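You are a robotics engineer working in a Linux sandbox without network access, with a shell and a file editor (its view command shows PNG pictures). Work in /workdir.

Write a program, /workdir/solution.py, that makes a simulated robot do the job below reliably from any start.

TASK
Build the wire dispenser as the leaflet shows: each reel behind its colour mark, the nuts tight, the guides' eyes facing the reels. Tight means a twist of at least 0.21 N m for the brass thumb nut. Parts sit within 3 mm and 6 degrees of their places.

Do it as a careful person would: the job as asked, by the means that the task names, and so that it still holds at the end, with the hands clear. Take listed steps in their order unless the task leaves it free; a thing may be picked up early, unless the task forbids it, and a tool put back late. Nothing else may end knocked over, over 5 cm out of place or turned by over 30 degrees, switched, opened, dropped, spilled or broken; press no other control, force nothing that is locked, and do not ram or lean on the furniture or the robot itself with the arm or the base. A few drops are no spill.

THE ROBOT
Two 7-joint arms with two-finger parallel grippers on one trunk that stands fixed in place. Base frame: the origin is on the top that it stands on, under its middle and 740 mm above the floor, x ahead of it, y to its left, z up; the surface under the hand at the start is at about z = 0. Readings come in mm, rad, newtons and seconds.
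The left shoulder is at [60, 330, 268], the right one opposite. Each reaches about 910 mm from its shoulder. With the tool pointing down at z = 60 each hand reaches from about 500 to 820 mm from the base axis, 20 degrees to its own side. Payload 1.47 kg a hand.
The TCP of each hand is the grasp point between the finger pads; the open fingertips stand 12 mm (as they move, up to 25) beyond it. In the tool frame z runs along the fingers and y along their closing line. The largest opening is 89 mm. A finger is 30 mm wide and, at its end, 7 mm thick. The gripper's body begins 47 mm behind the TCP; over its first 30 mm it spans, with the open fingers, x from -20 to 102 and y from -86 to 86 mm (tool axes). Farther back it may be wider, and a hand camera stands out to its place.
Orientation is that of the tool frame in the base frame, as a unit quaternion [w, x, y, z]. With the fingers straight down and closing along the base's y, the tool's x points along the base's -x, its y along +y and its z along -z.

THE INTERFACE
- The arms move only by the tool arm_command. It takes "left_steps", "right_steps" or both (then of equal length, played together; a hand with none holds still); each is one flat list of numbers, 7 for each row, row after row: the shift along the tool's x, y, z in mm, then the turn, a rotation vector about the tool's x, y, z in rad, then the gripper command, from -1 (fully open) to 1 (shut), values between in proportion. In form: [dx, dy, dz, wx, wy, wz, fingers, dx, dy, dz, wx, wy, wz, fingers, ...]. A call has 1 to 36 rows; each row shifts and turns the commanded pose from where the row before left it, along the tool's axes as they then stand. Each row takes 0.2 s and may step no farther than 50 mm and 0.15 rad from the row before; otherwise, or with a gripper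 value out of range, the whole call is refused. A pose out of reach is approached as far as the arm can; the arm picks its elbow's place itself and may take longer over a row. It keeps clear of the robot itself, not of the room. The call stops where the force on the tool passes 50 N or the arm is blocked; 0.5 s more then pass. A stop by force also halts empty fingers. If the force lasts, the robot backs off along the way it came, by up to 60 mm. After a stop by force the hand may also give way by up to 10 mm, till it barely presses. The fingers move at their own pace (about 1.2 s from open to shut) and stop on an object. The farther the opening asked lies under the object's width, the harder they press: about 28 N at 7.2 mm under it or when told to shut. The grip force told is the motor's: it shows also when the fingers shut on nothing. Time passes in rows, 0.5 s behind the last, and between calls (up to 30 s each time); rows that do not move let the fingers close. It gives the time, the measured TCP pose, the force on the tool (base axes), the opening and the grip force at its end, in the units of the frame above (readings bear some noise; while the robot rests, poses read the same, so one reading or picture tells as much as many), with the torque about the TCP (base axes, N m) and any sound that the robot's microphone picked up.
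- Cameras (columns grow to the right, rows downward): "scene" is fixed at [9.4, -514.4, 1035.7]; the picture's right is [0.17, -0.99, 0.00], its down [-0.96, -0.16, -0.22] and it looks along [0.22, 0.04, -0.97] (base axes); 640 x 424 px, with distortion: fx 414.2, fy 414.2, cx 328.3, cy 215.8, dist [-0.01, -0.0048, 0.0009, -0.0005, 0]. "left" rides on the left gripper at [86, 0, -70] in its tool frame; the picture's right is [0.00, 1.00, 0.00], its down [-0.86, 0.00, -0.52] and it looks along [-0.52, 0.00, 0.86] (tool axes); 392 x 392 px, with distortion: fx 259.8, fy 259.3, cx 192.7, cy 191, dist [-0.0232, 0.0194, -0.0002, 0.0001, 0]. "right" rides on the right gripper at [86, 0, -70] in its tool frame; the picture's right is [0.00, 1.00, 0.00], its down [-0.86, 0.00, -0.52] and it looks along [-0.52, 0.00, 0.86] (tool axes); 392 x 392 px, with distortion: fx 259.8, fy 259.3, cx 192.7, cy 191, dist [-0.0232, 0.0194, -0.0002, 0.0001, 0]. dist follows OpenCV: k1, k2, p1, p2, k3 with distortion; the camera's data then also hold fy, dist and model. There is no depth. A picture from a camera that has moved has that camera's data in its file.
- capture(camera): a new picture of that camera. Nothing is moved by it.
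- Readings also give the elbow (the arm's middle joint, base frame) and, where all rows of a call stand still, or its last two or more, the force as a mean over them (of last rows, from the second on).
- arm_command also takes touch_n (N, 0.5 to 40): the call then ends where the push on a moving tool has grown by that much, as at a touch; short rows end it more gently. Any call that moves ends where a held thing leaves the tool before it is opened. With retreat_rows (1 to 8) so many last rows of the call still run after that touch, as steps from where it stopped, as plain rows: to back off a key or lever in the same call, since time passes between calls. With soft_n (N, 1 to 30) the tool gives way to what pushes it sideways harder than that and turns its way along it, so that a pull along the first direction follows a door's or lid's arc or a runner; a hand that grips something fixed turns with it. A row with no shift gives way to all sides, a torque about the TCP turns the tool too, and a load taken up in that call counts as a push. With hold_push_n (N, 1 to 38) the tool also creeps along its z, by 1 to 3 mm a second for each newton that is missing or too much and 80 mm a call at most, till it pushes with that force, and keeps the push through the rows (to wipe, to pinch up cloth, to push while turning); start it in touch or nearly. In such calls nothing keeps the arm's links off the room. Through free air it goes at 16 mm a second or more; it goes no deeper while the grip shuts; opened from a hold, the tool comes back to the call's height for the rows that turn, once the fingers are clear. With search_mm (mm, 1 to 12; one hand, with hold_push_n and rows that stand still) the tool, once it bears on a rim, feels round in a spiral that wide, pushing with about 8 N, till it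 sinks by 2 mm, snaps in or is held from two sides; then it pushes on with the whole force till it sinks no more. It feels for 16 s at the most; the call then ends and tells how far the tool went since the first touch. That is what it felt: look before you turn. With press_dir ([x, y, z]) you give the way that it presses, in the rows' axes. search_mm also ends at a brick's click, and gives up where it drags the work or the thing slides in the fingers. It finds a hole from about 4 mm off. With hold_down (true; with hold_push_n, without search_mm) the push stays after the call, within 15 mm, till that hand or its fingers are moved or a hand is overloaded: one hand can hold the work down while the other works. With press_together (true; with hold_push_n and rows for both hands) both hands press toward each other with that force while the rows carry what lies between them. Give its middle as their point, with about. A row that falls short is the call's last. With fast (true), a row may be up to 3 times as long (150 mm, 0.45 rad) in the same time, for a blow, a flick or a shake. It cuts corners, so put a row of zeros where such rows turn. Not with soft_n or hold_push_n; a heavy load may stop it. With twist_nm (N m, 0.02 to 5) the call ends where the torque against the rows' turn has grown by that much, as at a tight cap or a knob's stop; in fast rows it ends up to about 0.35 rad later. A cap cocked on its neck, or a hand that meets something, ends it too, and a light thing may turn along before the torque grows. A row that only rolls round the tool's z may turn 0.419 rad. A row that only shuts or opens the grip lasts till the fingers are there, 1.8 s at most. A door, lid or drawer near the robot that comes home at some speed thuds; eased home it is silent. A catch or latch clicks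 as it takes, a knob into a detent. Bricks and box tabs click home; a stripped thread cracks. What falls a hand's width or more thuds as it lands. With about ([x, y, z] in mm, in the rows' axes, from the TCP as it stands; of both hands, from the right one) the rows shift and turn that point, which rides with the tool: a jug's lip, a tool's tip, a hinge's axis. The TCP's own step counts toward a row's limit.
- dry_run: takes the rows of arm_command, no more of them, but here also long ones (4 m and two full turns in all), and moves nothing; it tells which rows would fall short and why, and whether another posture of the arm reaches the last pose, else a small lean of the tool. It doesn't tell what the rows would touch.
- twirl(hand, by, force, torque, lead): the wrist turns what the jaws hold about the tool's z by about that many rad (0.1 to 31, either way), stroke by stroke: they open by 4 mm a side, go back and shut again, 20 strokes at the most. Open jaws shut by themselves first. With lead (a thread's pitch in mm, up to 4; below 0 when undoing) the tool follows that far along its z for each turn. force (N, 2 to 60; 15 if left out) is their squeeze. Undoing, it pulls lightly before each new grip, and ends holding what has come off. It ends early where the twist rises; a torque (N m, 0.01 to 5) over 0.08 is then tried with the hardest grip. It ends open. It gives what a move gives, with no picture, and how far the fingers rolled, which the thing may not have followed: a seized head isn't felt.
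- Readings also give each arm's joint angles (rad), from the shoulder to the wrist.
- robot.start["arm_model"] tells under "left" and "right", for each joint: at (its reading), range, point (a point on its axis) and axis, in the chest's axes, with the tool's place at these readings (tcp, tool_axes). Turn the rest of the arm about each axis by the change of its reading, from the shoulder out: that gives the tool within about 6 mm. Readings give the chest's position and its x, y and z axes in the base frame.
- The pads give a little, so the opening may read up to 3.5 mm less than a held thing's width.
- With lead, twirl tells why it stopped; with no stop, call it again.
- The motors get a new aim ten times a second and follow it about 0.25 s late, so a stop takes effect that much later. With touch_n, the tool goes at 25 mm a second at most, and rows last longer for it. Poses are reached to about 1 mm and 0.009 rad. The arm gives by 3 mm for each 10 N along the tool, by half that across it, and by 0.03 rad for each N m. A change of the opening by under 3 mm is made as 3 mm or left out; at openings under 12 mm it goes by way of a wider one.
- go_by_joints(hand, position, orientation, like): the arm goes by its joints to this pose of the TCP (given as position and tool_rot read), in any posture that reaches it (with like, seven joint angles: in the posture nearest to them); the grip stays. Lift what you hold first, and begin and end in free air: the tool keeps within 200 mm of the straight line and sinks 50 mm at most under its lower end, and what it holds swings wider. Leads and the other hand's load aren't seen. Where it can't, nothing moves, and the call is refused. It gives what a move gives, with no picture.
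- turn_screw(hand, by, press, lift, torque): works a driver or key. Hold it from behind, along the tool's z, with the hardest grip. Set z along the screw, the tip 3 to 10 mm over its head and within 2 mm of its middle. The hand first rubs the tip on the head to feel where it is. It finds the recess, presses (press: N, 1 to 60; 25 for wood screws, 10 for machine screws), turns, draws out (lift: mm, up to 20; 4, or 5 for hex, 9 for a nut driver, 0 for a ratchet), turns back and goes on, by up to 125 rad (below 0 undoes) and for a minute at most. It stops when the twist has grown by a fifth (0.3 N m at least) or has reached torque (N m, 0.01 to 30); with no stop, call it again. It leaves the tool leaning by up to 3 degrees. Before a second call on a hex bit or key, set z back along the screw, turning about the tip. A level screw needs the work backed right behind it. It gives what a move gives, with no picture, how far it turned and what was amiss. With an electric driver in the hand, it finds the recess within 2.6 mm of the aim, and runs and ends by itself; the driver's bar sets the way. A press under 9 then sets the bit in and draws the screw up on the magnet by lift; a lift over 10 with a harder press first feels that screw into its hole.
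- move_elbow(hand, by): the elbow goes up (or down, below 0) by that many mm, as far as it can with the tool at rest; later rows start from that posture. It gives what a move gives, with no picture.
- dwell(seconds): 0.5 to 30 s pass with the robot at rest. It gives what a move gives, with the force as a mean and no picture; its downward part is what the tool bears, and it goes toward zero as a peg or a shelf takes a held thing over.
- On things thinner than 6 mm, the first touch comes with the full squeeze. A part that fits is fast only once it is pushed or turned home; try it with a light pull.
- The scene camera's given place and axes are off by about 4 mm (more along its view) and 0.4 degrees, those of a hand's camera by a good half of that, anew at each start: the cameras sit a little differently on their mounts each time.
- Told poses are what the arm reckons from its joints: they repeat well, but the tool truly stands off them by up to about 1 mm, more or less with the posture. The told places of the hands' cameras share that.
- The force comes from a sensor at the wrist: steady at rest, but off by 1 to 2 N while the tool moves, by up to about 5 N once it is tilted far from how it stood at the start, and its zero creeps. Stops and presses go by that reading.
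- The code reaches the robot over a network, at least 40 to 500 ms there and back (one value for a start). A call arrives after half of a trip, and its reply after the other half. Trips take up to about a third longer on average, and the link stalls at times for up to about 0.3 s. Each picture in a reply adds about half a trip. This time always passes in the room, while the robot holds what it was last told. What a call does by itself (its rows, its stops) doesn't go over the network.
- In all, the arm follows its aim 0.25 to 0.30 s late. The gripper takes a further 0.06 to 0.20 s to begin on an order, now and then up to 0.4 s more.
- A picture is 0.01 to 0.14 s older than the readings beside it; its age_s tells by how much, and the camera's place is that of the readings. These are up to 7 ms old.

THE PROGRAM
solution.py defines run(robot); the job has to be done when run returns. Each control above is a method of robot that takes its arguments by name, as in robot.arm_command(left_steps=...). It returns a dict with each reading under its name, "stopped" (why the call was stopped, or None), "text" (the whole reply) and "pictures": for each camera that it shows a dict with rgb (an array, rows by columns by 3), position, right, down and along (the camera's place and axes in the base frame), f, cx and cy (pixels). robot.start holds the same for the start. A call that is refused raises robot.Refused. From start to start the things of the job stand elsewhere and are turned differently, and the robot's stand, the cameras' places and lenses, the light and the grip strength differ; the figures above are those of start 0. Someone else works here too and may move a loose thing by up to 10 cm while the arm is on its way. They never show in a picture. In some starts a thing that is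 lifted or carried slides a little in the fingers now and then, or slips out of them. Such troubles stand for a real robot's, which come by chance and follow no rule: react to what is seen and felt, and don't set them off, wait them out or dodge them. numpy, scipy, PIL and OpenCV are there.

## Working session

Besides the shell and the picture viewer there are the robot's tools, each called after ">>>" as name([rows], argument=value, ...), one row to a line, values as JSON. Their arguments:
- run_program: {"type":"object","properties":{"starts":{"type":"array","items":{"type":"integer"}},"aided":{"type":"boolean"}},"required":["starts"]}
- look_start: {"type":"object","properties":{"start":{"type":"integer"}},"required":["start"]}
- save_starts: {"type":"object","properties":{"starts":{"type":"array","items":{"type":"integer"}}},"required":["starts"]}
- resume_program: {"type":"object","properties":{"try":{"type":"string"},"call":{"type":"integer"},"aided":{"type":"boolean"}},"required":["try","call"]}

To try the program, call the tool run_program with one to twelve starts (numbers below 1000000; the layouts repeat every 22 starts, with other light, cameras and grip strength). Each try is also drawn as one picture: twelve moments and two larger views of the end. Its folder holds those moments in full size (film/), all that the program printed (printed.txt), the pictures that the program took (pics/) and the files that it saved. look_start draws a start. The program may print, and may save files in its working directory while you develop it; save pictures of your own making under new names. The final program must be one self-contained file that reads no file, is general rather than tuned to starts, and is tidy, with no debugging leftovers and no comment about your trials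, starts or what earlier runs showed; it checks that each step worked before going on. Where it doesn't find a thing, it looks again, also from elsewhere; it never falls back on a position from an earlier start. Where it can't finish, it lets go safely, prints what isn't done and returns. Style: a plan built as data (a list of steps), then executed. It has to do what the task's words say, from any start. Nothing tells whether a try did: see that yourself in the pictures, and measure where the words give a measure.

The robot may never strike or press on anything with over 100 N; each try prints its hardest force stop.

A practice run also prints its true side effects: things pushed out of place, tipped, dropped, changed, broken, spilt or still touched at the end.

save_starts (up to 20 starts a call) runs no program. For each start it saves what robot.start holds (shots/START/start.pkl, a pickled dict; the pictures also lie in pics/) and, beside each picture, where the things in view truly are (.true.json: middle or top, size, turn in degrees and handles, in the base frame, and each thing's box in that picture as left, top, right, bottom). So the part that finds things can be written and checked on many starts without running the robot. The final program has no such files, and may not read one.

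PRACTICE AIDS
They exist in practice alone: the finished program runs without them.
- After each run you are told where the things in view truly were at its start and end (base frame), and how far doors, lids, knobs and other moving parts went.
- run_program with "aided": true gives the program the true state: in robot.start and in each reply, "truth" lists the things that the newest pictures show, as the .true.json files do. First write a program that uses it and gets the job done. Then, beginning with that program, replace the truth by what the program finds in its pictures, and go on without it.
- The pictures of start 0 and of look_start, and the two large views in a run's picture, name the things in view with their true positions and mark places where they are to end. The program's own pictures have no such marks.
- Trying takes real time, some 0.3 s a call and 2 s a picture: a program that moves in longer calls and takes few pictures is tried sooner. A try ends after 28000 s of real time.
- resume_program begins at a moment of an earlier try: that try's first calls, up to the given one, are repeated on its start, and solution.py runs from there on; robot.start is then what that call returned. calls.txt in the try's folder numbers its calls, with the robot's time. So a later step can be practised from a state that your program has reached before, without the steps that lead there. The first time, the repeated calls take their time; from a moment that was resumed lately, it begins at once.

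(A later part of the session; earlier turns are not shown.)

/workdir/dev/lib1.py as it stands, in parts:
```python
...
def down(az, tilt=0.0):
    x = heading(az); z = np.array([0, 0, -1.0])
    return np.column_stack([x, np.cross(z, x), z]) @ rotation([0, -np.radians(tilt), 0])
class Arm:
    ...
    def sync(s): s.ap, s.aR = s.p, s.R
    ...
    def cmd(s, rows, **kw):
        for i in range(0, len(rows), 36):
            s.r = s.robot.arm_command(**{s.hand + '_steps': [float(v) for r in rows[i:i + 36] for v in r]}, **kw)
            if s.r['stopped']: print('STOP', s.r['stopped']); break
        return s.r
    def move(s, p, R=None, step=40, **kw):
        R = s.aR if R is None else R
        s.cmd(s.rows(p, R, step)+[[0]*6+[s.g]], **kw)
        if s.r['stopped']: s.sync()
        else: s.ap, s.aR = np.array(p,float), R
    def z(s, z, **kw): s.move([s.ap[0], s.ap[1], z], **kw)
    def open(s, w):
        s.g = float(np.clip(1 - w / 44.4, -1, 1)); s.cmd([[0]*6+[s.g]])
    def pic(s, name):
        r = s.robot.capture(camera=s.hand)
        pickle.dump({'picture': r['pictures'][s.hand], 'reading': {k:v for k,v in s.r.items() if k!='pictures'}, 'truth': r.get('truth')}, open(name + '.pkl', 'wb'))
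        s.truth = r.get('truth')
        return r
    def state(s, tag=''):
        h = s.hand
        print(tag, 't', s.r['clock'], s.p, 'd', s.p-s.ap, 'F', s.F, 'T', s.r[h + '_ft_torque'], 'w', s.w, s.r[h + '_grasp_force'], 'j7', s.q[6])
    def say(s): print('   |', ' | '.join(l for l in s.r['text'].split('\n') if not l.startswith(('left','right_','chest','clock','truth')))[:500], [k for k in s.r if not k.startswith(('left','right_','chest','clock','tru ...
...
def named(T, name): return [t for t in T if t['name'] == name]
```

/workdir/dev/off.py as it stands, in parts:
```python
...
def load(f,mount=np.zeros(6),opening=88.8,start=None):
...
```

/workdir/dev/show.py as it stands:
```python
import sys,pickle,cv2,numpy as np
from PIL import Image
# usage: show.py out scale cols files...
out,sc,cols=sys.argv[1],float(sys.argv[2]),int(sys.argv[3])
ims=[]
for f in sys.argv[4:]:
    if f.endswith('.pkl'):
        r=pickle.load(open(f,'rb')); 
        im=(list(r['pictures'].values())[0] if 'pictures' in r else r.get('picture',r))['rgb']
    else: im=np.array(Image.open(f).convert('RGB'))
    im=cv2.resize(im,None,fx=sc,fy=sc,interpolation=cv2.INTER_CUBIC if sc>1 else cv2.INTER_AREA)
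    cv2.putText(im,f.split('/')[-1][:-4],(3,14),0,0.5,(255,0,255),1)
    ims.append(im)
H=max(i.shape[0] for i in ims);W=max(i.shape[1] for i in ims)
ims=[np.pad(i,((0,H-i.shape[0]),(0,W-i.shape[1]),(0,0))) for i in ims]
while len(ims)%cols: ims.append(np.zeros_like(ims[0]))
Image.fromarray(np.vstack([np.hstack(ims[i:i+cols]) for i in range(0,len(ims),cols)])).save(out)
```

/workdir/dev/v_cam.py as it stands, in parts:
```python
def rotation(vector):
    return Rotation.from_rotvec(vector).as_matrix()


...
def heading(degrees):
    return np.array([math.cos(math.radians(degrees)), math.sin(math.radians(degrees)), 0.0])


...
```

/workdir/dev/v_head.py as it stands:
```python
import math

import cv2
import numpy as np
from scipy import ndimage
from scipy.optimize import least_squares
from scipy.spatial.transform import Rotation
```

>>> resume_program(try="010_start0", call=62, aided=true)

```text
start 0: the program ran to its end; ended at 182 s after 9 calls; force stops 0; side effects: none; picture: runs/011_start0/film.png
truly, at the start (base frame, mm): dispenser base middle [226.0, -464.0, 46.0], turned -82.0 degrees; brake hub middle [404.0, -386.0, 9.0], turned 173.0 degrees; yellow wire reel middle [393.0, -250.0, 23.0], turned -175.0 degrees; clamp hub middle [156.0, -650.0, 9.0], turned 179.0 degrees; wire guide middle [368.0, -458.0, 30.0], turned -90.0 degrees; brake hub middle [317.0, -288.0, 9.0], turned 172.0 degrees; white wire reel middle [242.0, -278.0, 23.0], turned 163.0 degrees; clamp hub middle [285.0, -675.0, 9.0], turned -176.0 degrees; wire guide middle [368.0, -510.0, 30.0], turned -90.0 degrees; brake hub middle [404.0, -165.0, 9.0], turned -177.0 degrees; blue wire reel middle [228.0, -191.0, 23.0], turned 166.0 degrees; clamp hub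 middle [347.0, -610.0, 9.0], turned -180.0 degrees; wire guide middle [368.0, -562.0, 30.0], turned -90.0 degrees; brass thumb nut middle [146.0, -704.0, 7.0], turned 157.0 degrees; brass thumb nut middle [229.0, -725.0, 7.0], turned 174.0 degrees; brass thumb nut middle [401.0, -632.0, 7.0], turned -166.0 degrees
truly, at the end (base frame, mm): dispenser base middle [226.0, -464.0, 46.0], turned -82.0 degrees; brake hub middle [404.0, -386.0, 9.0], turned 173.0 degrees; yellow wire reel middle [393.0, -250.0, 23.0], turned -175.0 degrees; clamp hub middle [156.0, -650.0, 9.0], turned 179.0 degrees; wire guide middle [368.0, -458.0, 30.0], turned -90.0 degrees; brake hub middle [254.0, -460.0, 21.0], turned -92.0 degrees; white wire reel middle [254.0, -460.0, 45.0], turned -98.0 degrees; clamp hub middle [253.0, -460.0, 69.0], turned -77.0 degrees; wire guide middle [368.0, -510.0, 30.0], turned -90.0 degrees; brake hub middle [404.0, -165.0, 9.0], turned -177.0 degrees; blue wire reel middle [228.0, -191.0, 23.0], turned 166.0 degrees; clamp hub middle [347.0, -610.0, 9.0], turned -180.0 degrees; wire guide middle [368.0, -562.0, 30.0], turned -90.0 degrees; brass thumb nut middle [146.0, -704.0, 7.0], turned 157.0 degrees; brass thumb nut middle [253.0, -460.0, 89.0], turned -104.0 degrees; brass thumb nut middle [401.0, -632.0, 7.0], turned -166.0 degrees
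start t 98.5 [ 254.4 -460.2  119.7] d [0. 0. 0.] F [ 0.  -0.4 -1.5] T [0.05, 0.01, -0.03] w 29.7 28.1 j7 -1.367
STOP stopped in row 3 (right hand): it sank and bears again, or is held from two sides; the commanded pose is now the measured one
search t 103.3 [ 253.1 -459.4  114.1] d [-1.3  0.8 -8.6] F [ 0.1  0.8 -0.5] T [-0.07, 0.03, -0.01] w 29.1 27.8 j7 -1.374
   | right joints allow a turn about the tool's z of: [6.283, -1.745] | the right tool went since the first touch: [-1.1, 1.0, -5.1] | stopped in row 3 (right hand): it sank and bears again, or is held from two sides; the commanded pose is now the measured one ["right joints allow a turn about the tool's z of", 'the right tool went since the first touch']
[{'name': 'brass thumb nut', 'centre': [146.0, -704.0, 7.0], 'size': [30.0, 30.0, 14.0], 'yaw': 157.0, 'tilt': 0, 'foot_top_z': [0.0, 14.0]}, {'name': 'brass thumb nut', 'centre': [253.0, -460.0, 92.0], 'size': [30.0, 30.0, 14.0], 'yaw': -93.0, 'tilt': 0, 'foot_top_z': [85.0, 99.0]}, {'name': 'brass thumb nut', 'centre': [401.0, -632.0, 7.0], 'size': [30.0, 30.0, 14.0], 'yaw': -166.0, 'tilt': 0, 'foot_top_z': [0.0, 14.0]}]
twirl t 123.2 [ 253.6 -460.4  112.7] d [ -0.8  -0.2 -10. ] F [-0.2  0.2 -1.1] T [-0.03, -0.02, -0.01] w 44.1 0.1 j7 1.045
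   | fingers rolled: 6.283 | strokes: 3 ['fingers rolled', 'strokes']
[([146.0, -704.0, 7.0], 157.0, 0), ([253.0, -460.0, 91.0], -104.0, 0), ([401.0, -632.0, 7.0], -166.0, 0)]
twirl t 152.2 [ 253.5 -460.8  111.3] d [ -0.9  -0.6 -11.4] F [-0.5 -0.3 -0.8] T [0.05, -0.05, -0.02] w 42.0 0.0 j7 0.7
   | fingers rolled: 6.283 | strokes: 4 ['fingers rolled', 'strokes']
[([146.0, -704.0, 7.0], 157.0, 0), ([253.0, -460.0, 90.0], -104.0, 0), ([401.0, -632.0, 7.0], -166.0, 0)]
twirl t 182.0 [ 253.7 -460.1  109.2] d [ -0.7   0.1 -13.5] F [-0.2  0.1 -0.9] T [-0.02, -0.02, 0.0] w 42.0 0.1 j7 0.71
   | fingers rolled: 6.283 | strokes: 4 ['fingers rolled', 'strokes']
[([146.0, -704.0, 7.0], 157.0, 0), ([253.0, -460.0, 89.0], -104.0, 0), ([401.0, -632.0, 7.0], -166.0, 0)]
```

```bash
cd /workdir; tail -3 runs/011_start0/calls.txt
cat > dev/e8.py <<'E'
def run(robot):
    A = Arm(robot); A.state('start')
    for k in range(2):
        A.r = robot.twirl(hand='right', by=31, force=15, lead=1.25, torque=0.33); A.state('twirl'); A.say(); A.pic('a%d'%(k+1)); print([(t['centre'],t['yaw'],t['tilt']) for t in named(A.truth,'brass thumb nut')])
    A.sync()
    A.open(0); A.state('grip')
    A.cmd([[0,0,0,0,0,0.03,1]]*20, twist_nm=0.3); A.state('twist'); A.say(); A.pic('a3'); print([(t['centre'],t['yaw'],t['tilt']) for t in named(A.truth,'brass thumb nut')+named(A.truth,'dispenser base')])
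    A.sync(); A.cmd([[0]*6+[1]]*4); A.state('rest')
    A.open(46); A.z(160)
E
cat dev/v_head.py dev/v_cam.py dev/lib1.py dev/e8.py > solution.py
```

```text
69 152.4 s capture
70 182.0 s twirl
71 182.2 s capture
```

>>> resume_program(try="011_start0", call=70, aided=true)

```text
start 0: the program ran to its end; ended at 276 s after 10 calls; force stops 0; side effects: none; picture: runs/012_start0/film.png
truly, at the start (base frame, mm): dispenser base middle [226.0, -464.0, 46.0], turned -82.0 degrees; brake hub middle [404.0, -386.0, 9.0], turned 173.0 degrees; yellow wire reel middle [393.0, -250.0, 23.0], turned -175.0 degrees; clamp hub middle [156.0, -650.0, 9.0], turned 179.0 degrees; wire guide middle [368.0, -458.0, 30.0], turned -90.0 degrees; brake hub middle [317.0, -288.0, 9.0], turned 172.0 degrees; white wire reel middle [242.0, -278.0, 23.0], turned 163.0 degrees; clamp hub middle [285.0, -675.0, 9.0], turned -176.0 degrees; wire guide middle [368.0, -510.0, 30.0], turned -90.0 degrees; brake hub middle [404.0, -165.0, 9.0], turned -177.0 degrees; blue wire reel middle [228.0, -191.0, 23.0], turned 166.0 degrees; clamp hub middle [347.0, -610.0, 9.0], turned -180.0 degrees; wire guide middle [368.0, -562.0, 30.0], turned -90.0 degrees; brass thumb nut middle [146.0, -704.0, 7.0], turned 157.0 degrees; brass thumb nut middle [229.0, -725.0, 7.0], turned 174.0 degrees; brass thumb nut middle [401.0, -632.0, 7.0], turned -166.0 degrees
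truly, at the end (base frame, mm): dispenser base middle [226.0, -464.0, 46.0], turned -82.0 degrees; brake hub middle [404.0, -386.0, 9.0], turned 173.0 degrees; yellow wire reel middle [393.0, -250.0, 23.0], turned -175.0 degrees; clamp hub middle [156.0, -650.0, 9.0], turned 179.0 degrees; wire guide middle [368.0, -458.0, 30.0], turned -90.0 degrees; white wire reel middle [254.0, -460.0, 45.0], turned -98.0 degrees; clamp hub middle [253.0, -460.0, 69.0], turned -77.0 degrees; wire guide middle [368.0, -510.0, 30.0], turned -90.0 degrees; brake hub middle [404.0, -165.0, 9.0], turned -177.0 degrees; blue wire reel middle [228.0, -191.0, 23.0], turned 166.0 degrees; clamp hub middle [347.0, -610.0, 9.0], turned -180.0 degrees; wire guide middle [368.0, -562.0, 30.0], turned -90.0 degrees; brass thumb nut middle [146.0, -704.0, 7.0], turned 157.0 degrees; brass thumb nut middle [253.0, -460.0, 85.0], turned -113.0 degrees; brass thumb nut middle [401.0, -632.0, 7.0], turned -166.0 degrees; leaflet middle [541.0, -387.0, 133.0], turned -91.0 degrees
start t 182.0 [ 253.5 -460.2  109.5] d [0. 0. 0.] F [-0.2  0.1 -0.9] T [-0.02, -0.02, 0.0] w 42.0 0.0 j7 0.71
twirl t 247.5 [ 253.2 -460.4  104.2] d [-0.3 -0.2 -5.3] F [-0.2 -0.1 -0.6] T [0.02, -0.01, -0.01] w 42.0 0.1 j7 3.065
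   | fingers rolled: 18.5 | strokes: 7 ['fingers rolled', 'strokes']
[([146.0, -704.0, 7.0], 157.0, 0), ([253.0, -460.0, 85.0], -85.0, 0), ([401.0, -632.0, 7.0], -166.0, 0)]
twirl t 269.5 [ 253.4 -459.6  104.2] d [-0.1  0.6 -5.3] F [ 0.   0.  -0.5] T [0.01, 0.01, -0.01] w 42.0 0.0 j7 0.794
   | fingers rolled: 0.175 | strokes: 2 | stopped: the twist at the wrist rose to the torque asked for ['fingers rolled', 'strokes']
[([146.0, -704.0, 7.0], 157.0, 0), ([253.0, -460.0, 85.0], -113.0, 0), ([401.0, -632.0, 7.0], -166.0, 0)]
grip t 270.9 [ 253.4 -459.6  104.2] d [0. 0. 0.] F [ 0.   0.2 -0.1] T [0.03, 0.02, 0.0] w 27.6 28.1 j7 0.794
STOP stopped in row 3 (right hand): the torque grew by the amount asked; the commanded pose is now the measured one
twist t 272.0 [ 253.4 -459.6  104.2] d [0. 0. 0.] F [ 0.1 -0.2 -0.8] T [0.03, 0.06, -0.19] w 27.6 28.1 j7 0.817
   | right joints allow a turn about the tool's z of: [2.793, -4.887] | stopped in row 3 (right hand): the torque grew by the amount asked; the commanded pose is now the measured one ["right joints allow a turn about the tool's z of"]
[([146.0, -704.0, 7.0], 157.0, 0), ([253.0, -460.0, 85.0], -113.0, 0), ([401.0, -632.0, 7.0], -166.0, 0), ([226.0, -464.0, 46.0], -82.0, 0)]
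rest t 273.7 [ 253.4 -459.5  104.1] d [ 0.   0.1 -0.1] F [ 0.6 -0.7 -0.8] T [0.03, 0.14, -0.01] w 27.6 28.6 j7 0.813
```

```bash
cd /workdir; tail -2 runs/012_start0/calls.txt
cat > dev/e9.py <<'E'
def run(robot):
    A = Arm(robot); A.state('start'); A.aR = down(np.degrees(np.arctan2(A.R[1,0],A.R[0,0])))
    yaw=-81.5; c=np.array([226.,-464,0]); u,v=heading(yaw),heading(yaw+90)
    def show(): print([(t['name'][:5],t['centre'],t['yaw'],t['tilt']) for t in A.truth if t['name'] in('wire guide','dispenser base')])
    for k,(gy,su,lean) in enumerate([(-510,0,0),(-458,-88,20)]):
        G=np.array([368.,gy,47]); R=down(90,-lean) if k else down(-90)
        if k: R=down(-90,-20) if False else down(90,-20)
        off=-R[:,2]*14
        A.move(G+off+[0,0,90],R); A.open(30); A.pic('g%d0'%k)
        A.move(G+off,touch_n=5); A.open(0); A.state('shut'); A.pic('g%d1'%k)
        A.move(G+off+[0,0,30],step=10); A.state('pulled'); A.z(160); A.pic('g%d2'%k)
        R=rotation([0,0,np.radians(yaw+90)])@R; off=-R[:,2]*14
        S=c+su*u-46*v+[0,0,24.3+43]
        A.move(S+off+[0,0,70],R); A.move(S+off+[0,0,4]); A.state('over'); A.pic('g%d3'%k); show()
        A.cmd([[0]*6+[1]]*3, hold_push_n=10, search_mm=4, press_dir=[float(x) for x in R.T@[0,0,-1]]); A.state('search'); A.say(); A.pic('g%d4'%k); show()
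        A.sync(); A.open(26); A.z(160); A.pic('g%d5'%k); show()
    S=c+28*v
    A.move([S[0],S[1],160],down(yaw)); A.open(74); A.z(52,touch_n=5); A.open(0); A.state('reel'); A.pic('b0')
    A.move(A.ap+10*v,step=3); A.state('drag'); A.move(A.ap+10*v,rotation([0,0,-0.15])@A.aR,step=2); A.state('drag'); A.pic('b1'); show()
    A.open(74); A.z(160); A.pic('b2'); show()
E
cat dev/v_head.py dev/v_cam.py dev/lib1.py dev/e9.py > solution.py
```

```text
79 274.9 s arm_command
80 276.2 s arm_command
```

>>> resume_program(try="012_start0", call=80, aided=true)

```text
start 0: the program ran to its end; ended at 353 s after 45 calls; force stops 0; side effects: none; picture: runs/013_start0/film.png
truly, at the start (base frame, mm): dispenser base middle [226.0, -464.0, 46.0], turned -82.0 degrees; brake hub middle [404.0, -386.0, 9.0], turned 173.0 degrees; yellow wire reel middle [393.0, -250.0, 23.0], turned -175.0 degrees; clamp hub middle [156.0, -650.0, 9.0], turned 179.0 degrees; wire guide middle [368.0, -458.0, 30.0], turned -90.0 degrees; brake hub middle [317.0, -288.0, 9.0], turned 172.0 degrees; white wire reel middle [242.0, -278.0, 23.0], turned 163.0 degrees; clamp hub middle [285.0, -675.0, 9.0], turned -176.0 degrees; wire guide middle [368.0, -510.0, 30.0], turned -90.0 degrees; brake hub middle [404.0, -165.0, 9.0], turned -177.0 degrees; blue wire reel middle [228.0, -191.0, 23.0], turned 166.0 degrees; clamp hub middle [347.0, -610.0, 9.0], turned -180.0 degrees; wire guide middle [368.0, -562.0, 30.0], turned -90.0 degrees; brass thumb nut middle [146.0, -704.0, 7.0], turned 157.0 degrees; brass thumb nut middle [229.0, -725.0, 7.0], turned 174.0 degrees; brass thumb nut middle [401.0, -632.0, 7.0], turned -166.0 degrees
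truly, at the end (base frame, mm): dispenser base middle [226.0, -464.0, 46.0], turned -82.0 degrees; brake hub middle [404.0, -386.0, 9.0], turned 173.0 degrees; yellow wire reel middle [393.0, -250.0, 23.0], turned -175.0 degrees; clamp hub middle [156.0, -650.0, 9.0], turned 179.0 degrees; wire guide middle [167.0, -384.0, 38.0], turned -81.0 degrees; white wire reel middle [254.0, -460.0, 45.0], turned -98.0 degrees; clamp hub middle [253.0, -460.0, 69.0], turned -77.0 degrees; wire guide middle [180.0, -471.0, 38.0], turned -81.0 degrees; brake hub middle [404.0, -165.0, 9.0], turned -177.0 degrees; blue wire reel middle [228.0, -191.0, 23.0], turned 166.0 degrees; clamp hub middle [347.0, -610.0, 9.0], turned -180.0 degrees; brass thumb nut middle [146.0, -704.0, 7.0], turned 157.0 degrees; brass thumb nut middle [253.0, -460.0, 85.0], turned -113.0 degrees; brass thumb nut middle [401.0, -632.0, 7.0], turned -166.0 degrees; small latch lock middle [360.0, 210.0, 19.0], turned -90.0 degrees; leaflet middle [529.0, 350.0, 133.0], turned -90.0 degrees
]
[('dispe', [226.0, -464.0, 46.0], -82.0, 0), ('wire ', [182.0, -473.0, 52.0], -81.0, 0), ('wire ', [368.0, -562.0, 30.0], -90.0, 0)]
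[('dispe', [226.0, -464.0, 46.0], -82.0, 0), ('wire ', [180.0, -471.0, 38.0], -81.0, 0), ('wire ', [368.0, -562.0, 30.0], -90.0, 0)]
shut t 319.9 [ 367.5 -463.2   59.2] d [-0.5  -0.41 -0.96] F [-0.2  0.1 -0.5] T [-0.01, -0.01, -0.03] w 10.8 27.3 j7 -2.459
pulled t 321.6 [ 367.4 -463.6   90. ] d [-0.6  -0.81 -0.16] F [ 0.   0.1 -1.1] T [0.03, 0.02, -0.02] w 10.8 27.2 j7 -2.398
over t 326.4 [ 168.5 -388.3   83.5] d [ 0.29  0.2  -0.96] F [ 0.4  0.5 -0.5] T [-0.05, 0.07, 0.01] w 10.8 28.1 j7 -2.377
[('dispe', [226.0, -464.0, 46.0], -82.0, 0), ('wire ', [168.0, -383.0, 55.0], -82.0, 0), ('wire ', [180.0, -471.0, 38.0], -81.0, 0), ('wire ', [368.0, -562.0, 30.0], -90.0, 0)]
STOP stopped in row 3 (right hand): it sank and bears again, or is held from two sides; the commanded pose is now the measured one
search t 334.6 [ 166.9 -390.9   67.3] d [ -1.31  -2.4  -17.16] F [1.  0.5 0.5] T [0.06, 0.03, 0.0] w 10.8 27.8 j7 -2.178
   | right joints allow a turn about the tool's z of: [4.887, 0.0] | the right tool went since the first touch: [-1.8, -1.5, 0.0] | stopped in row 3 (right hand): it sank and bears again, or is held from two sides; the commanded pose is now the measured one ["right joints allow a turn about the tool's z of", 'the right tool went since the first touch']
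[('dispe', [226.0, -464.0, 46.0], -82.0, 0), ('wire ', [167.0, -385.0, 39.0], -81.0, 3), ('wire ', [180.0, -471.0, 38.0], -81.0, 0), ('wire ', [368.0, -562.0, 30.0], -90.0, 0)]
[('dispe', [226.0, -464.0, 46.0], -82.0, 0), ('wire ', [167.0, -384.0, 38.0], -81.0, 0), ('wire ', [180.0, -471.0, 38.0], -81.0, 0), ('wire ', [368.0, -562.0, 30.0], -90.0, 0)]
reel t 345.2 [ 172.5 -385.3  122.9] d [-81.19  74.56  70.9 ] F [ 0.5  0.4 -0.2] T [-0.05, 0.08, 0.02] w 0.0 22.3 j7 -2.604
drag t 347.0 [ 172.5 -385.3  122.9] d [-91.08  73.08  70.9 ] F [ 0.4  0.4 -0.3] T [-0.05, 0.07, 0.01] w 0.0 22.7 j7 -2.604
drag t 349.1 [ 163.3 -390.3  122.6] d [-110.17   66.61   70.6 ] F [ 0.   0.4 -0.9] T [-0.02, 0.03, -0.01] w 0.0 22.4 j7 -2.473
[('dispe', [226.0, -464.0, 46.0], -82.0, 0), ('wire ', [167.0, -384.0, 38.0], -81.0, 0), ('wire ', [180.0, -471.0, 38.0], -81.0, 0), ('wire ', [368.0, -562.0, 30.0], -90.0, 0)]
[('dispe', [226.0, -464.0, 46.0], -82.0, 0), ('wire ', [167.0, -384.0, 38.0], -81.0, 0), ('wire ', [180.0, -471.0, 38.0], -81.0, 0), ('wire ', [368.0, -562.0, 30.0], -90.0, 0)]
```

```bash
cd /workdir; cut -c1-260 runs/013_start0/printed.txt | head -14; cat runs/013_start0/calls.txt | tail -22; python dev/show.py tmp/a.png 0.9 6 runs/013_start0/g??.pkl runs/013_start0/b?.pkl
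```

```text
start t 276.2 [ 252.8 -459.2  159.8] d [0. 0. 0.] F [ 0.   0.  -0.6] T [0.01, 0.02, -0.03] w 45.9 0.1 j7 0.822
shut t 285.2 [ 368.6 -507.    60.2] d [ 0.6  3.  -0.8] F [-0.6  0.3 -0.7] T [-0.04, 0.06, -0.01] w 10.8 28.6 j7 0.986
pulled t 286.9 [ 368.9 -508.2   90.8] d [ 0.9  1.8 -0.2] F [-0.4  0.2 -0.7] T [-0.03, -0.04, -0.02] w 10.8 28.0 j7 0.958
over t 291.6 [ 181.2 -469.5   85.2] d [ 0.69  1.3  -0.1 ] F [ 0.1  0.3 -0.3] T [-0.04, 0.03, -0.01] w 10.8 28.0 j7 0.304
[('dispe', [226.0, -464.0, 46.0], -82.0, 0), ('wire ', [182.0, -472.0, 55.0], -81.0, 0), ('wire ', [368.0, -562.0, 30.0], -90.0, 0)]
search t 304.5 [ 181.4 -469.7   81.8] d [ 0.89  1.1  -3.5 ] F [ 0.   0.6 -0.3] T [-0.07, 0.02, -0.01] w 10.8 27.5 j7 0.246
   | right hand out of reach, approached as far as the arm can: row 1, 2, 3 (row 1: the arm would meet the robot's body; short by 0.0 mm and 0.0 rad) | right joints allow a turn about the tool's z of: [0.0, -3.316] ['right hand out of reach, approached as far 
[('dispe', [226.0, -464.0, 46.0], -82.0, 0), ('wire ', [182.0, -473.0, 52.0], -81.0, 0), ('wire ', [368.0, -562.0, 30.0], -90.0, 0)]
[('dispe', [226.0, -464.0, 46.0], -82.0, 0), ('wire ', [180.0, -471.0, 38.0], -81.0, 0), ('wire ', [368.0, -562.0, 30.0], -90.0, 0)]
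shut t 319.9 [ 367.5 -463.2   59.2] d [-0.5  -0.41 -0.96] F [-0.2  0.1 -0.5] T [-0.01, -0.01, -0.03] w 10.8 27.3 j7 -2.459
pulled t 321.6 [ 367.4 -463.6   90. ] d [-0.6  -0.81 -0.16] F [ 0.   0.1 -1.1] T [0.03, 0.02, -0.02] w 10.8 27.2 j7 -2.398
over t 326.4 [ 168.5 -388.3   83.5] d [ 0.29  0.2  -0.96] F [ 0.4  0.5 -0.5] T [-0.05, 0.07, 0.01] w 10.8 28.1 j7 -2.377
[('dispe', [226.0, -464.0, 46.0], -82.0, 0), ('wire ', [168.0, -383.0, 55.0], -82.0, 0), ('wire ', [180.0, -471.0, 38.0], -81.0, 0), ('wire ', [368.0, -562.0, 30.0], -90.0, 0)]
STOP stopped in row 3 (right hand): it sank and bears again, or is held from two sides; the commanded pose is now the measured one
104 321.6 s arm_command
105 322.9 s arm_command
106 323.0 s capture
107 325.1 s arm_command
108 326.4 s arm_command
109 326.5 s capture
110 334.6 s arm_command
111 334.7 s capture
112 336.0 s arm_command
113 337.5 s arm_command
114 337.6 s capture
115 339.4 s arm_command
116 341.0 s arm_command
117 343.3 s arm_command
118 345.2 s arm_command
119 345.3 s capture
120 347.0 s arm_command
121 349.1 s arm_command
122 349.2 s capture
123 351.1 s arm_command
124 352.6 s arm_command
125 352.7 s capture
```

View /workdir/tmp/a.png

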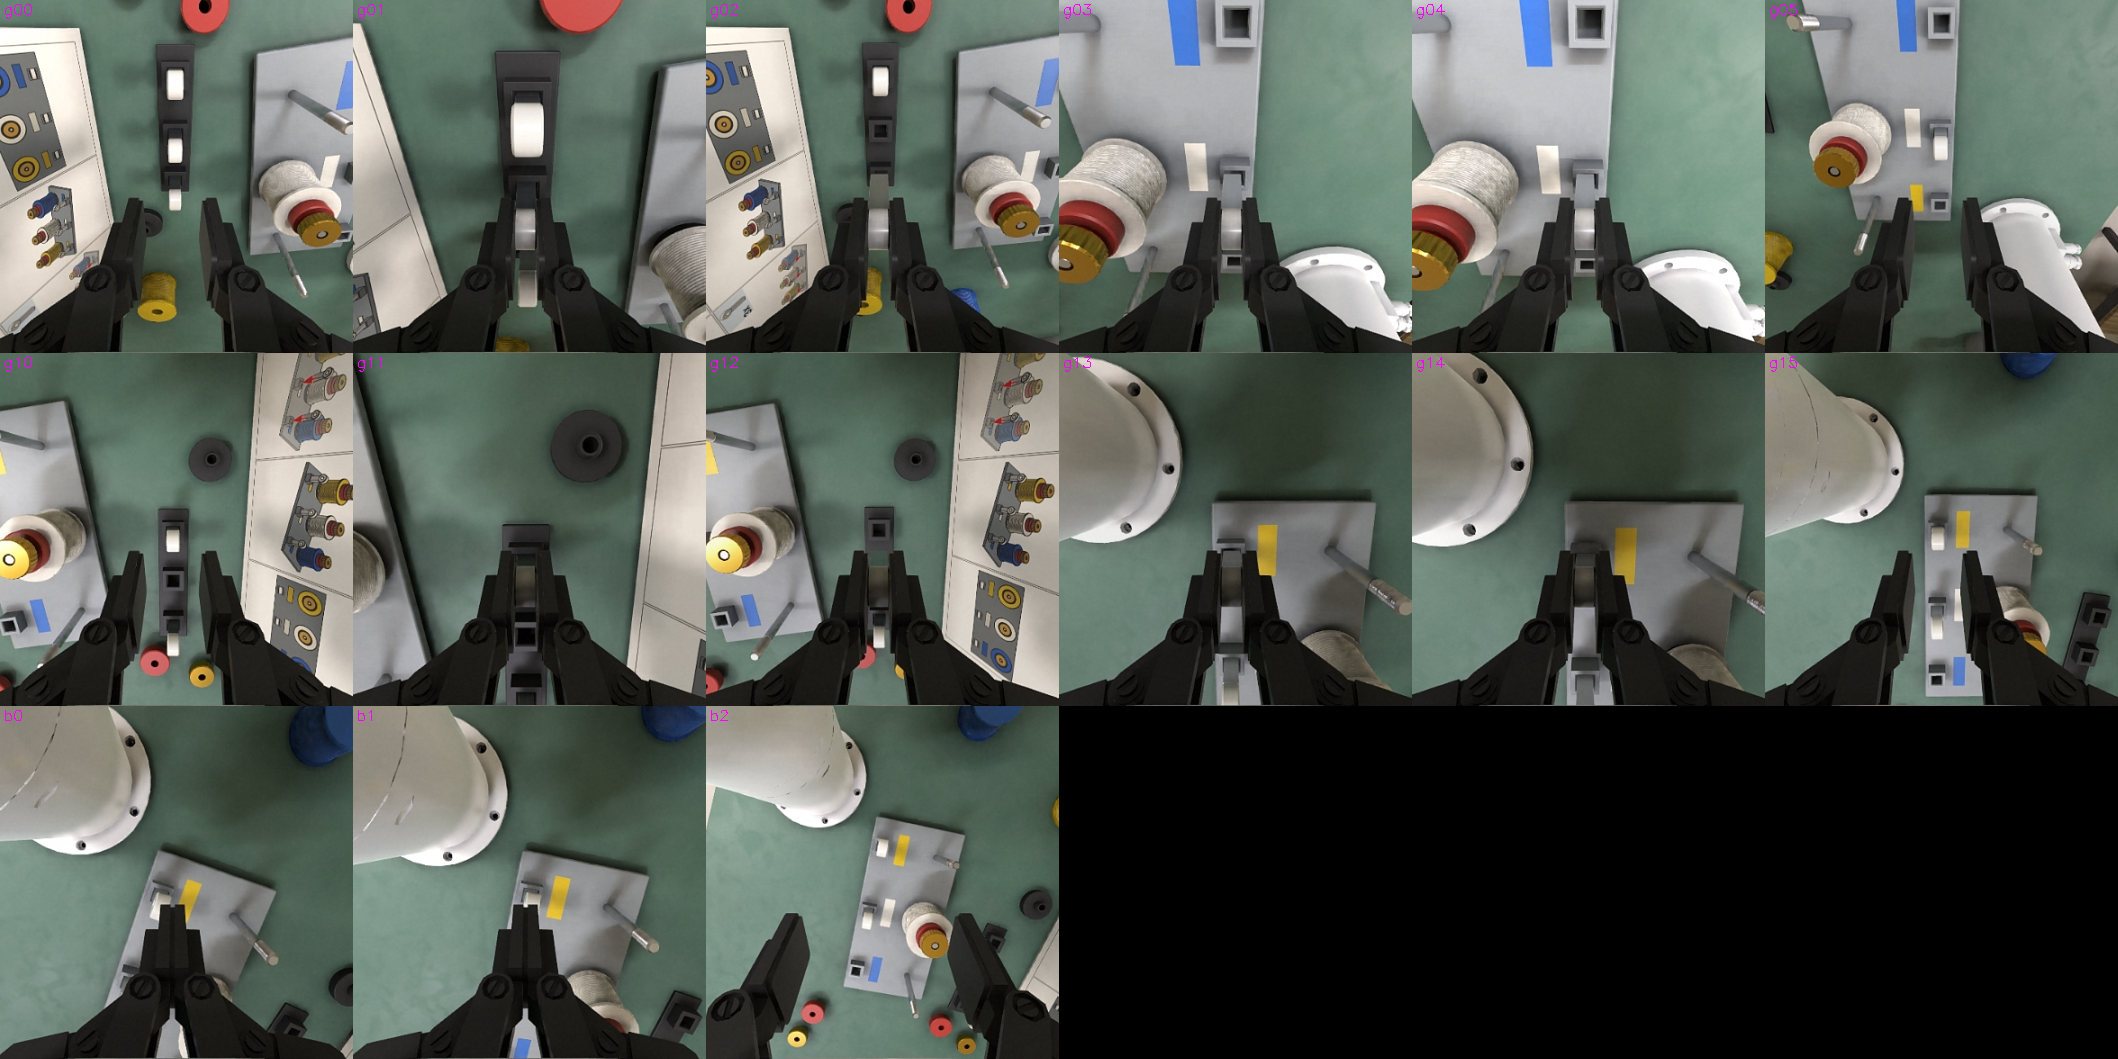

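```bash
cd /workdir; python - <<'E'
import pickle,glob,numpy as np
np.set_printoptions(precision=2,suppress=True,linewidth=200)
for f in sorted(glob.glob('runs/010_start0/[hrcn][134].pkl'))+sorted(glob.glob('runs/013_start0/g??.pkl')+glob.glob('runs/013_start0/b?.pkl')):
    r=pickle.load(open(f,'rb'))['reading']
    print(f[-8:],np.array(r['right_position']),np.array(r['right_joint angles']),r['right_elbow'],[v for k,v in r.items() if 'allow' in k])
print(pickle.load(open('runs/013_start0/g04.pkl','rb'))['reading']['text'][-700:])
d=pickle.load(open('runs/009_start0/start.pkl','rb'))
print(d['arm_model']['right'])
E
```

```text
0/c1.pkl [ 286.  -674.5   32. ] [ 0.73 -1.35 -1.61  2.33 -1.43  1.39 -0.1 ] [-119.0, -559.1, 331.0] [[3.142, -2.967]]
0/c3.pkl [ 253.5 -459.6  129.4] [ 0.63 -1.62 -1.07  2.85 -1.1   1.76 -1.36] [-151.0, -539.8, 278.1] [[6.283, -1.745]]
0/c4.pkl [ 253.1 -459.9  121.6] [ 0.61 -1.62 -1.11  2.86 -1.13  1.74 -1.36] [-153.0, -537.9, 277.0] [[6.283, -1.745]]
0/h1.pkl [ 318.1 -286.8   28.1] [-0.14 -0.23  0.37  2.98  0.24  0.39  0.01] [45.0, -308.9, 564.9] [[3.316, -3.316]]
0/h3.pkl [ 253.7 -459.   122.8] [-0.13 -0.83 -0.53  2.96 -0.45  0.99 -1.95] [-127.0, -333.1, 499.7] [[6.283, -1.745]]
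0/h4.pkl [ 254.2 -459.1  117.6] [-0.13 -0.81 -0.53  2.96 -0.46  0.97 -1.95] [-122.9, -334.1, 502.9] [[6.283, -1.571]]
0/n1.pkl [ 230.9 -724.7   29. ] [ 0.6  -1.42 -1.6   2.27 -1.48  1.45 -0.28] [-150.0, -536.9, 309.2] [[3.316, -2.618]]
0/n3.pkl [ 254.2 -459.5  125.7] [ 0.61 -1.6  -1.09  2.85 -1.11  1.73 -1.37] [-154.1, -537.2, 282.0] [[6.283, -1.745]]
0/n4.pkl [ 254.6 -460.4  119.8] [ 0.61 -1.61 -1.11  2.86 -1.14  1.73 -1.37] [-154.0, -536.9, 278.9] [[6.283, -1.745]]
0/r1.pkl [ 241.9 -278.3   40.7] [ 1.02 -1.15 -1.24  3.13 -1.24  1.15  1.01] [-35.0, -577.1, 404.1] [[1.571, -4.014]]
0/r3.pkl [ 253.2 -459.9  136.6] [ 0.68 -1.69 -1.05  2.83 -1.11  1.84 -1.32] [-141.2, -550.0, 258.9] [[6.283, -1.745]]
0/r4.pkl [ 253.6 -460.    62.7] [ 0.54 -1.63 -1.37  2.93 -1.39  1.67 -1.38] [-163.9, -526.3, 260.9] [[5.76, -1.571]]
0/b0.pkl [ 172.5 -385.3  122.9] [-0.41 -1.05 -0.42  3.06 -0.14  1.39 -2.6 ] [-160.8, -257.9, 454.0] [[5.236, 0.0]]
0/b1.pkl [ 163.3 -390.3  122.6] [-0.44 -1.09 -0.46  3.06 -0.18  1.42 -2.47] [-164.9, -251.2, 445.9] [[5.061, 0.0]]
0/b2.pkl [ 173.8 -425.4  223.5] [-0.35 -1.   -0.43  2.73 -0.12  1.65 -2.46] [-156.1, -275.1, 466.0] [[4.189, -1.745]]
/g00.pkl [ 368.8 -510.   149.7] [-0.85 -0.28  0.31  2.55  0.14  0.87  0.93] [50.9, -295.1, 564.0] [[2.793, -4.189]]
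/g01.pkl [ 368.6 -507.    60.2] [-0.85 -0.04  0.33  2.65  0.07  0.55  0.99] [97.1, -346.8, 562.9] [[2.094, -4.014]]
/g02.pkl [ 368.1 -509.7  159.4] [-0.87 -0.3   0.33  2.54  0.15  0.9   0.92] [48.1, -289.9, 562.9] [[2.793, -4.189]]
/g03.pkl [ 181.2 -469.5   85.2] [-1.09 -0.95  0.34  3.16  0.36  0.96  0.3 ] [-20.9, -134.8, 478.1] [[0.349, -3.491]]
/g04.pkl [ 181.4 -469.7   81.8] [-1.15 -0.95  0.43  3.16  0.46  0.96  0.25] [-5.9, -127.9, 475.9] [[0.0, -3.316]]
/g05.pkl [ 181.  -469.5  159.7] [-1.21 -1.14  0.32  3.    0.32  1.3   0.26] [-12.0, -95.0, 436.1] [[2.269, -4.712]]
/g10.pkl [ 367.6 -463.1  149.4] [-0.36 -0.2  -0.22  2.48  0.29  1.07 -2.31] [49.0, -337.9, 565.0] [[5.411, -0.698]]
/g11.pkl [ 367.5 -463.2   59.2] [-0.34  0.02 -0.22  2.56  0.42  0.8  -2.46] [110.0, -360.0, 559.9] [[5.411, -0.524]]
/g12.pkl [ 367.9 -463.5  159.2] [-0.35 -0.22 -0.23  2.47  0.27  1.09 -2.29] [42.0, -336.0, 564.9] [[5.411, -0.698]]
/g13.pkl [ 168.5 -388.3   83.5] [-0.55 -1.   -0.43  3.16 -0.15  1.22 -2.38] [-141.2, -233.9, 465.9] [[4.887, -0.175]]
/g14.pkl [ 166.9 -390.9   67.3] [-0.32 -1.06 -0.89  3.16 -0.54  1.23 -2.18] [-181.1, -293.9, 439.1] [[4.887, 0.0]]
/g15.pkl [ 166.3 -390.7  159.5] [-0.23 -1.29 -0.64  2.98 -0.29  1.58 -2.08] [-210.0, -299.2, 389.9] [[4.363, -0.175]]
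-2.716]
left_elbow: [-51.0, 397.1, 536.1]
right_position: [181.4, -469.7, 81.8]
right_tool_rot: [-0.011, 0.759, -0.651, -0.007]
right_contact_force: [0.0, 0.6, -0.3]
right_mean force: [-0.01, 0.46, -0.33]
right_ft_torque: [-0.07, 0.02, -0.01]
right_grip_width: 10.8
right_grasp_force: 27.5
right_joint angles: [-1.15, -0.955, 0.431, 3.161, 0.456, 0.96, 0.246]
right_elbow: [-5.9, -127.9, 475.9]
right hand out of reach, approached as far as the arm can: row 1, 2, 3 (row 1: the arm would meet the robot's body; short by 0.0 mm and 0.0 rad)
right joints allow a turn about the tool's z of: [0.0, -3.316]
chest position: [0.0, 0.1, 268.0]
chest axes: [[1.0, 0.0, 0.0], [0.0, 1.0, 0.0], [0.0, 0.0, 1.0]]
{'at': [-1.54846, -0.26459, -0.00175, 2.11883, -0.0007, 1.28735, 1.59157], 'range': [[-3.05433, 3.05433], [-2.02458, 2.05949], [-3.05433, 3.05433], [-0.05236, 3.15905], [-3.05433, 3.05433], [-1.65806, 3.10669], [-3.05433, 3.05433]], 'point': [[60.0, -330.0, 0.0], [60.0, -330.0, 0.0], [58.3, -253.4, 282.8], [59.3, -304.1, 296.6], [66.6, -654.5, 275.2], [66.6, -654.5, 275.2], [68.1, -730.5, 178.2]], 'axis': [[0.0, 0.0, 1.0], [0.9998, 0.0223, 0.0], [-0.0058, 0.2614, 0.9652], [0.9998, 0.0206, 0.0005], [0.0199, -0.9599, -0.2796], [0.9998, 0.0208, -0.0002], [-0.0002, 0.0, -1.0]], 'slides': [False, False, False, False, False, False, False], 'tcp': [68.1, -730.5, 28.4], 'tool_axes': [[-1.0, 0.0001, 0.0002], [0.0001, 1.0, 0.0], [-0.0002, 0.0, -1.0]]}
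```

View /workdir/runs/013_start0/film.png

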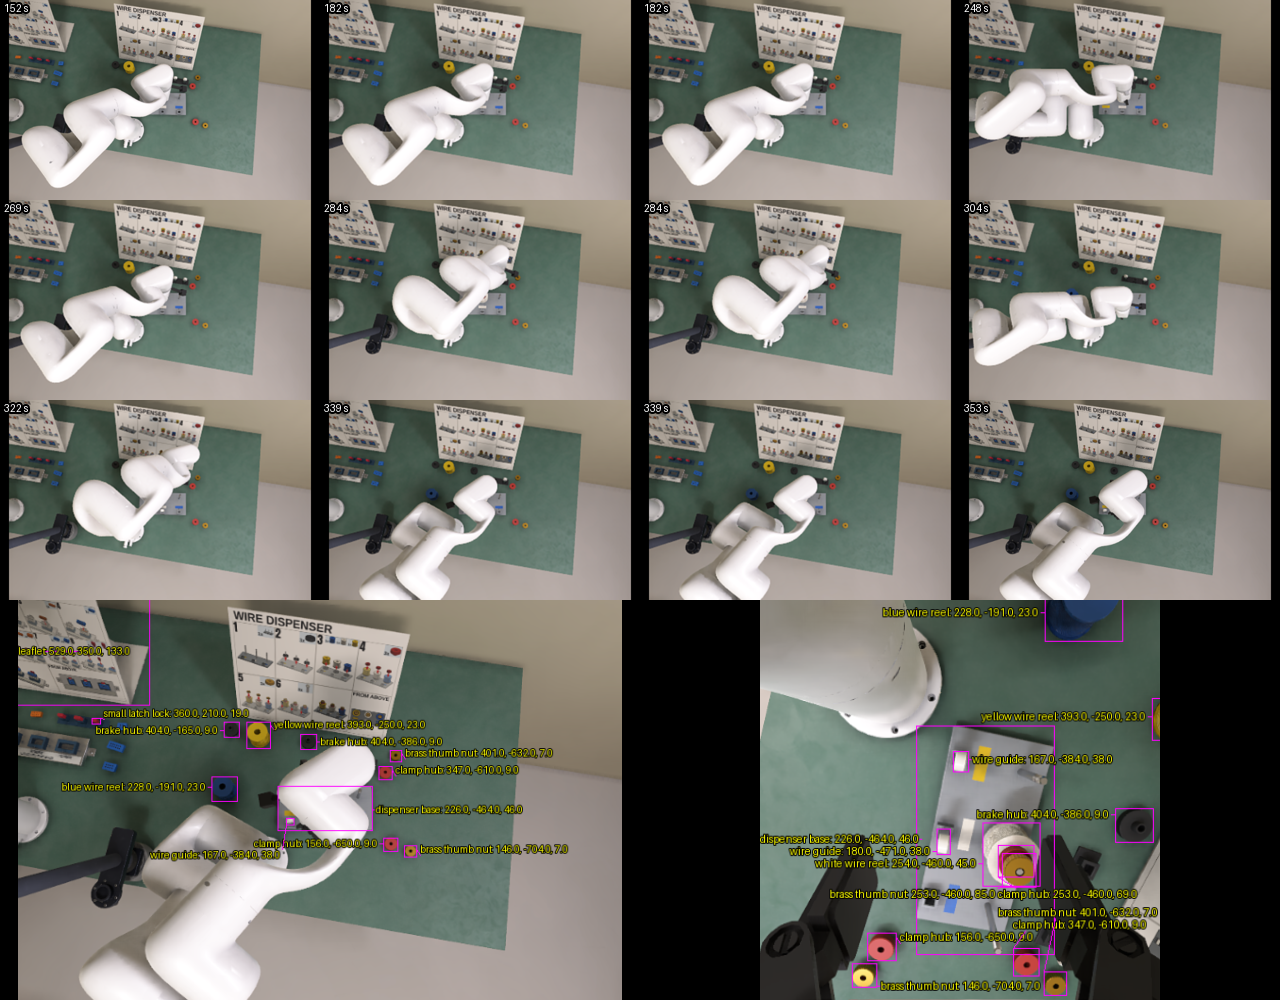

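```bash
cd /workdir; grep -h -i -o "another posture.\{0,160\}\|no other posture.\{0,160\}\|no posture.\{0,120\}" runs/00[4-7]*/printed.txt | sed 's/[0-9.-]\+/N/g' | sort | uniq -c | sort -rn | head; cat dev/e4.py; cut -c1-250 runs/007_start0/printed.txt | head -30
```

```text
      1 another posture of the arm reaches the last pose)", 'truth': [{'name': 'dispenser base', 'centre': [N, N, N], 'size': [N, N, N], 'yaw': N, 'tilt': N
      1 another posture of the arm reaches the last pose)", 'right hand would fall short': "row N, N, N, N, N, N, N (row N: the arm would meet the robot's body; short by N mm and N
import re
def run(robot):
    A = Arm(robot, 'right'); L = Arm(robot, 'left')
    # left camera looks level toward -y
    L.move([330, 60, 330], down(90+0, 0)); L.state()
    L.move([330, 0, 330], down(90, 59)); L.state()
    A.move([300, -560, 250], down(180)); A.state()
    A.move([330, -400, 200], down(-90)); A.state()
    A.move([330, -200, 210], down(0)); A.state()
    A.pic('g0','left')
    A.move([330, -200, 210], down(-90)); A.state()
    A.pic('g1','left')
    for g in (-0.5,0,0.25,0.5,0.75,1):
        A.grip=g; A.cmd([[0]*6+[g]]); A.state('grip %g'%g)
        A.pic('h%d'%(g*100+100),'left'); A.pic('k%d'%(g*100+100))
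    A.grip=0.5; A.cmd([[0]*6+[0.5]]); A.state()
    A.move([330, -330, 200], down(0)); A.state()
    L.move([330, 60, 330], down(90+0, 0)); L.state()
    for az,tilt,side in [(0,0,20),(0,0,35),(0,10,20),(0,10,35),(0,5,45),(180,20,20),(180,20,35),(180,30,20),(180,30,35),(180,40,0),(180,40,20),(90,0,20),(90,0,35),(90,0,45),(-90,0,20),(90,0,0)]:
            out=[]
            for dy in (-33,0):
                z=58
                R=Rot.from_rotvec([-np.radians(-side),0,0]).as_matrix()@Rot.from_rotvec([0,np.radians(tilt),0]).as_matrix()@down(az)
                p1=np.array([330,-330,200.]); p2=np.array([310,-330+dy,z*1.])
                rows=A.rows(p1,down(az*0.5),n=1)+A.rows(p1,down(az),p0=p1,R0=down(az*0.5),n=1)+A.rows(p2,R,p0=p1,R0=down(az),n=1)
                rows+=A.rows([260,-330+dy,z],R,p0=p2,R0=R,n=1)
                rows+=A.rows([135,-330+dy,z],R,p0=np.array([260,-330+dy,z*1.]),R0=R,n=25)
                t=A.dry(rows)['text']
                m=re.search(r'row (\d+)',t)
                if m:
                    k=int(m.group(1)); why=re.search(r'\(row \d+: ([^;]*)',t).group(1)
                    out.append('%d:%s'%(200-5*(k-5), 'body' if 'body' in why else why[:25]))
                else: out.append('ok')
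            print('az',az,'tilt',tilt,'side',side,R[:,2].round(2),out)
 4.9 [330.2  60.2 329.1] [0.0, 0.707, 0.707, 0.001] F [-0.2, 0.2, 0.0] T [-0.02, -0.03, 0.0] w 88.8 0.1 q [-0.372  1.431  2.34   1.951 -1.075  2.201 -2.911]
 7.2 [329.4   1.5 331.2] [0.335, 0.619, 0.625, -0.336] F [0.3, 0.1, -0.3] T [-0.04, 0.04, -0.03] w 88.8 0.1 q [-0.796  2.054  2.196  2.536 -1.435  1.328 -3.061]
 9.6 [ 300.  -559.1  249.8] [-0.001, 0.0, 1.0, 0.0] F [-0.1, 0.0, -1.0] T [-0.01, -0.01, 0.0] w 88.8 0.1 q [-1.278 -0.543  0.438  2.431  0.234  1.22   2.162]
 12.6 [ 329.9 -400.3  200.4] [-0.001, -0.707, 0.707, 0.0] F [-0.8, 0.2, -0.5] T [-0.02, -0.1, -0.01] w 88.8 0.0 q [-0.682 -0.709  0.386  2.686  0.271  1.141  1.07 ]
 15.7 [ 330.2 -200.4  210.8] [0.001, 1.0, 0.0, 0.002] F [-0.6, 0.1, -0.5] T [-0.01, -0.09, -0.01] w 88.8 0.0 q [-0.066 -0.653  0.456  2.609  0.293  1.148  0.183]
 18.9 [ 330.4 -200.5  209.5] [0.002, -0.707, 0.707, -0.001] F [-0.4, 0.1, -0.4] T [-0.03, -0.05, 0.0] w 88.8 0.1 q [-0.415 -0.803  0.731  2.592  0.532  1.25   1.531]
grip -0.5 20.6 [ 330.2 -200.4  209.3] [-0.001, 0.708, -0.706, 0.0] F [-0.3, 0.1, -0.4] T [-0.02, -0.03, -0.01] w 66.9 0.1 q [-0.414 -0.801  0.731  2.592  0.532  1.25   1.529]
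grip 0 22.2 [ 330.2 -200.4  209.3] [-0.001, 0.708, -0.706, 0.0] F [-0.2, 0.1, -0.4] T [-0.02, -0.02, -0.01] w 44.1 0.0 q [-0.414 -0.801  0.731  2.592  0.532  1.25   1.529]
grip 0.25 23.9 [ 330.2 -200.4  209.3] [-0.001, 0.708, -0.706, 0.0] F [-0.1, 0.1, -0.4] T [-0.03, -0.01, -0.01] w 32.7 0.1 q [-0.414 -0.801  0.731  2.592  0.532  1.25   1.529]
grip 0.5 25.3 [ 330.2 -200.4  209.3] [-0.001, 0.708, -0.706, 0.0] F [-0.3, 0.1, -0.5] T [-0.02, -0.03, -0.01] w 21.9 0.0 q [-0.414 -0.801  0.731  2.592  0.532  1.25   1.529]
grip 0.75 26.7 [ 330.2 -200.4  209.3] [-0.001, 0.708, -0.706, 0.0] F [-0.2, 0.2, -0.5] T [-0.04, -0.01, 0.0] w 10.8 0.1 q [-0.414 -0.801  0.731  2.592  0.532  1.25   1.529]
grip 1 28.4 [ 330.2 -200.4  209.3] [-0.001, 0.708, -0.706, 0.0] F [-0.2, 0.1, -0.5] T [-0.02, -0.02, 0.0] w 0.0 22.5 q [-0.414 -0.801  0.731  2.592  0.532  1.25   1.529]
 30.1 [ 330.2 -200.4  209.2] [-0.001, 0.708, -0.706, 0.0] F [-0.3, 0.2, -0.4] T [-0.03, -0.04, 0.0] w 21.9 0.0 q [-0.414 -0.801  0.731  2.592  0.532  1.25   1.529]
 33.3 [ 329.8 -330.2  198.6] [0.001, 1.0, -0.001, 0.0] F [-0.1, 0.0, -0.4] T [-0.01, -0.02, 0.0] w 21.9 0.1 q [-0.185 -0.709  0.169  2.721  0.12   1.122 -0.106]
 35.5 [329.4  59.6 330.2] [0.0, 0.706, 0.708, -0.001] F [-0.4, 0.1, 0.1] T [0.0, -0.04, -0.01] w 88.8 0.1 q [-0.56   1.227  2.239  1.979 -0.939  1.983 -3.033]
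az 0 tilt 0 side 20 [ 0.    0.34 -0.94] ['110:joint 2, 4 at its end (1 ', '145:joint 2, 4 at its end (1 ']
az 0 tilt 0 side 35 [ 0.    0.57 -0.82] ['100:body', '120:body']
az 0 tilt 10 side 20 [-0.17  0.34 -0.93] ['110:body', '110:body']
az 0 tilt 10 side 35 [-0.17  0.56 -0.81] ['105:body', '105:body']
az 0 tilt 5 side 45 [-0.09  0.7  -0.7 ] ['100:body', '100:body']
az 180 tilt 20 side 20 [-0.34  0.32 -0.88] ['115:body', '140:body']
az 180 tilt 20 side 35 [-0.34  0.54 -0.77] ['105:body', '125:body']
az 180 tilt 30 side 20 [-0.5   0.3  -0.81] ['110:body', '120:body']
az 180 tilt 30 side 35 [-0.5   0.5  -0.71] ['110:body', '110:body']
az 180 tilt 40 side 0 [-0.64  0.   -0.77] ['110:body', '110:body']
az 180 tilt 40 side 20 [-0.64  0.26 -0.72] ['110:body', '110:body']
az 90 tilt 0 side 20 [ 0.    0.34 -0.94] ['120:body', '145:joint 2, 4 at its end (1 ']
az 90 tilt 0 side 35 [ 0.    0.57 -0.82] ['115:body', '140:body']
az 90 tilt 0 side 45 [ 0.    0.71 -0.71] ['110:body', '140:body']
az -90 tilt 0 side 20 [ 0.    0.34 -0.94] ['120:body', '145:joint 2, 4 at its end (1 ']
```

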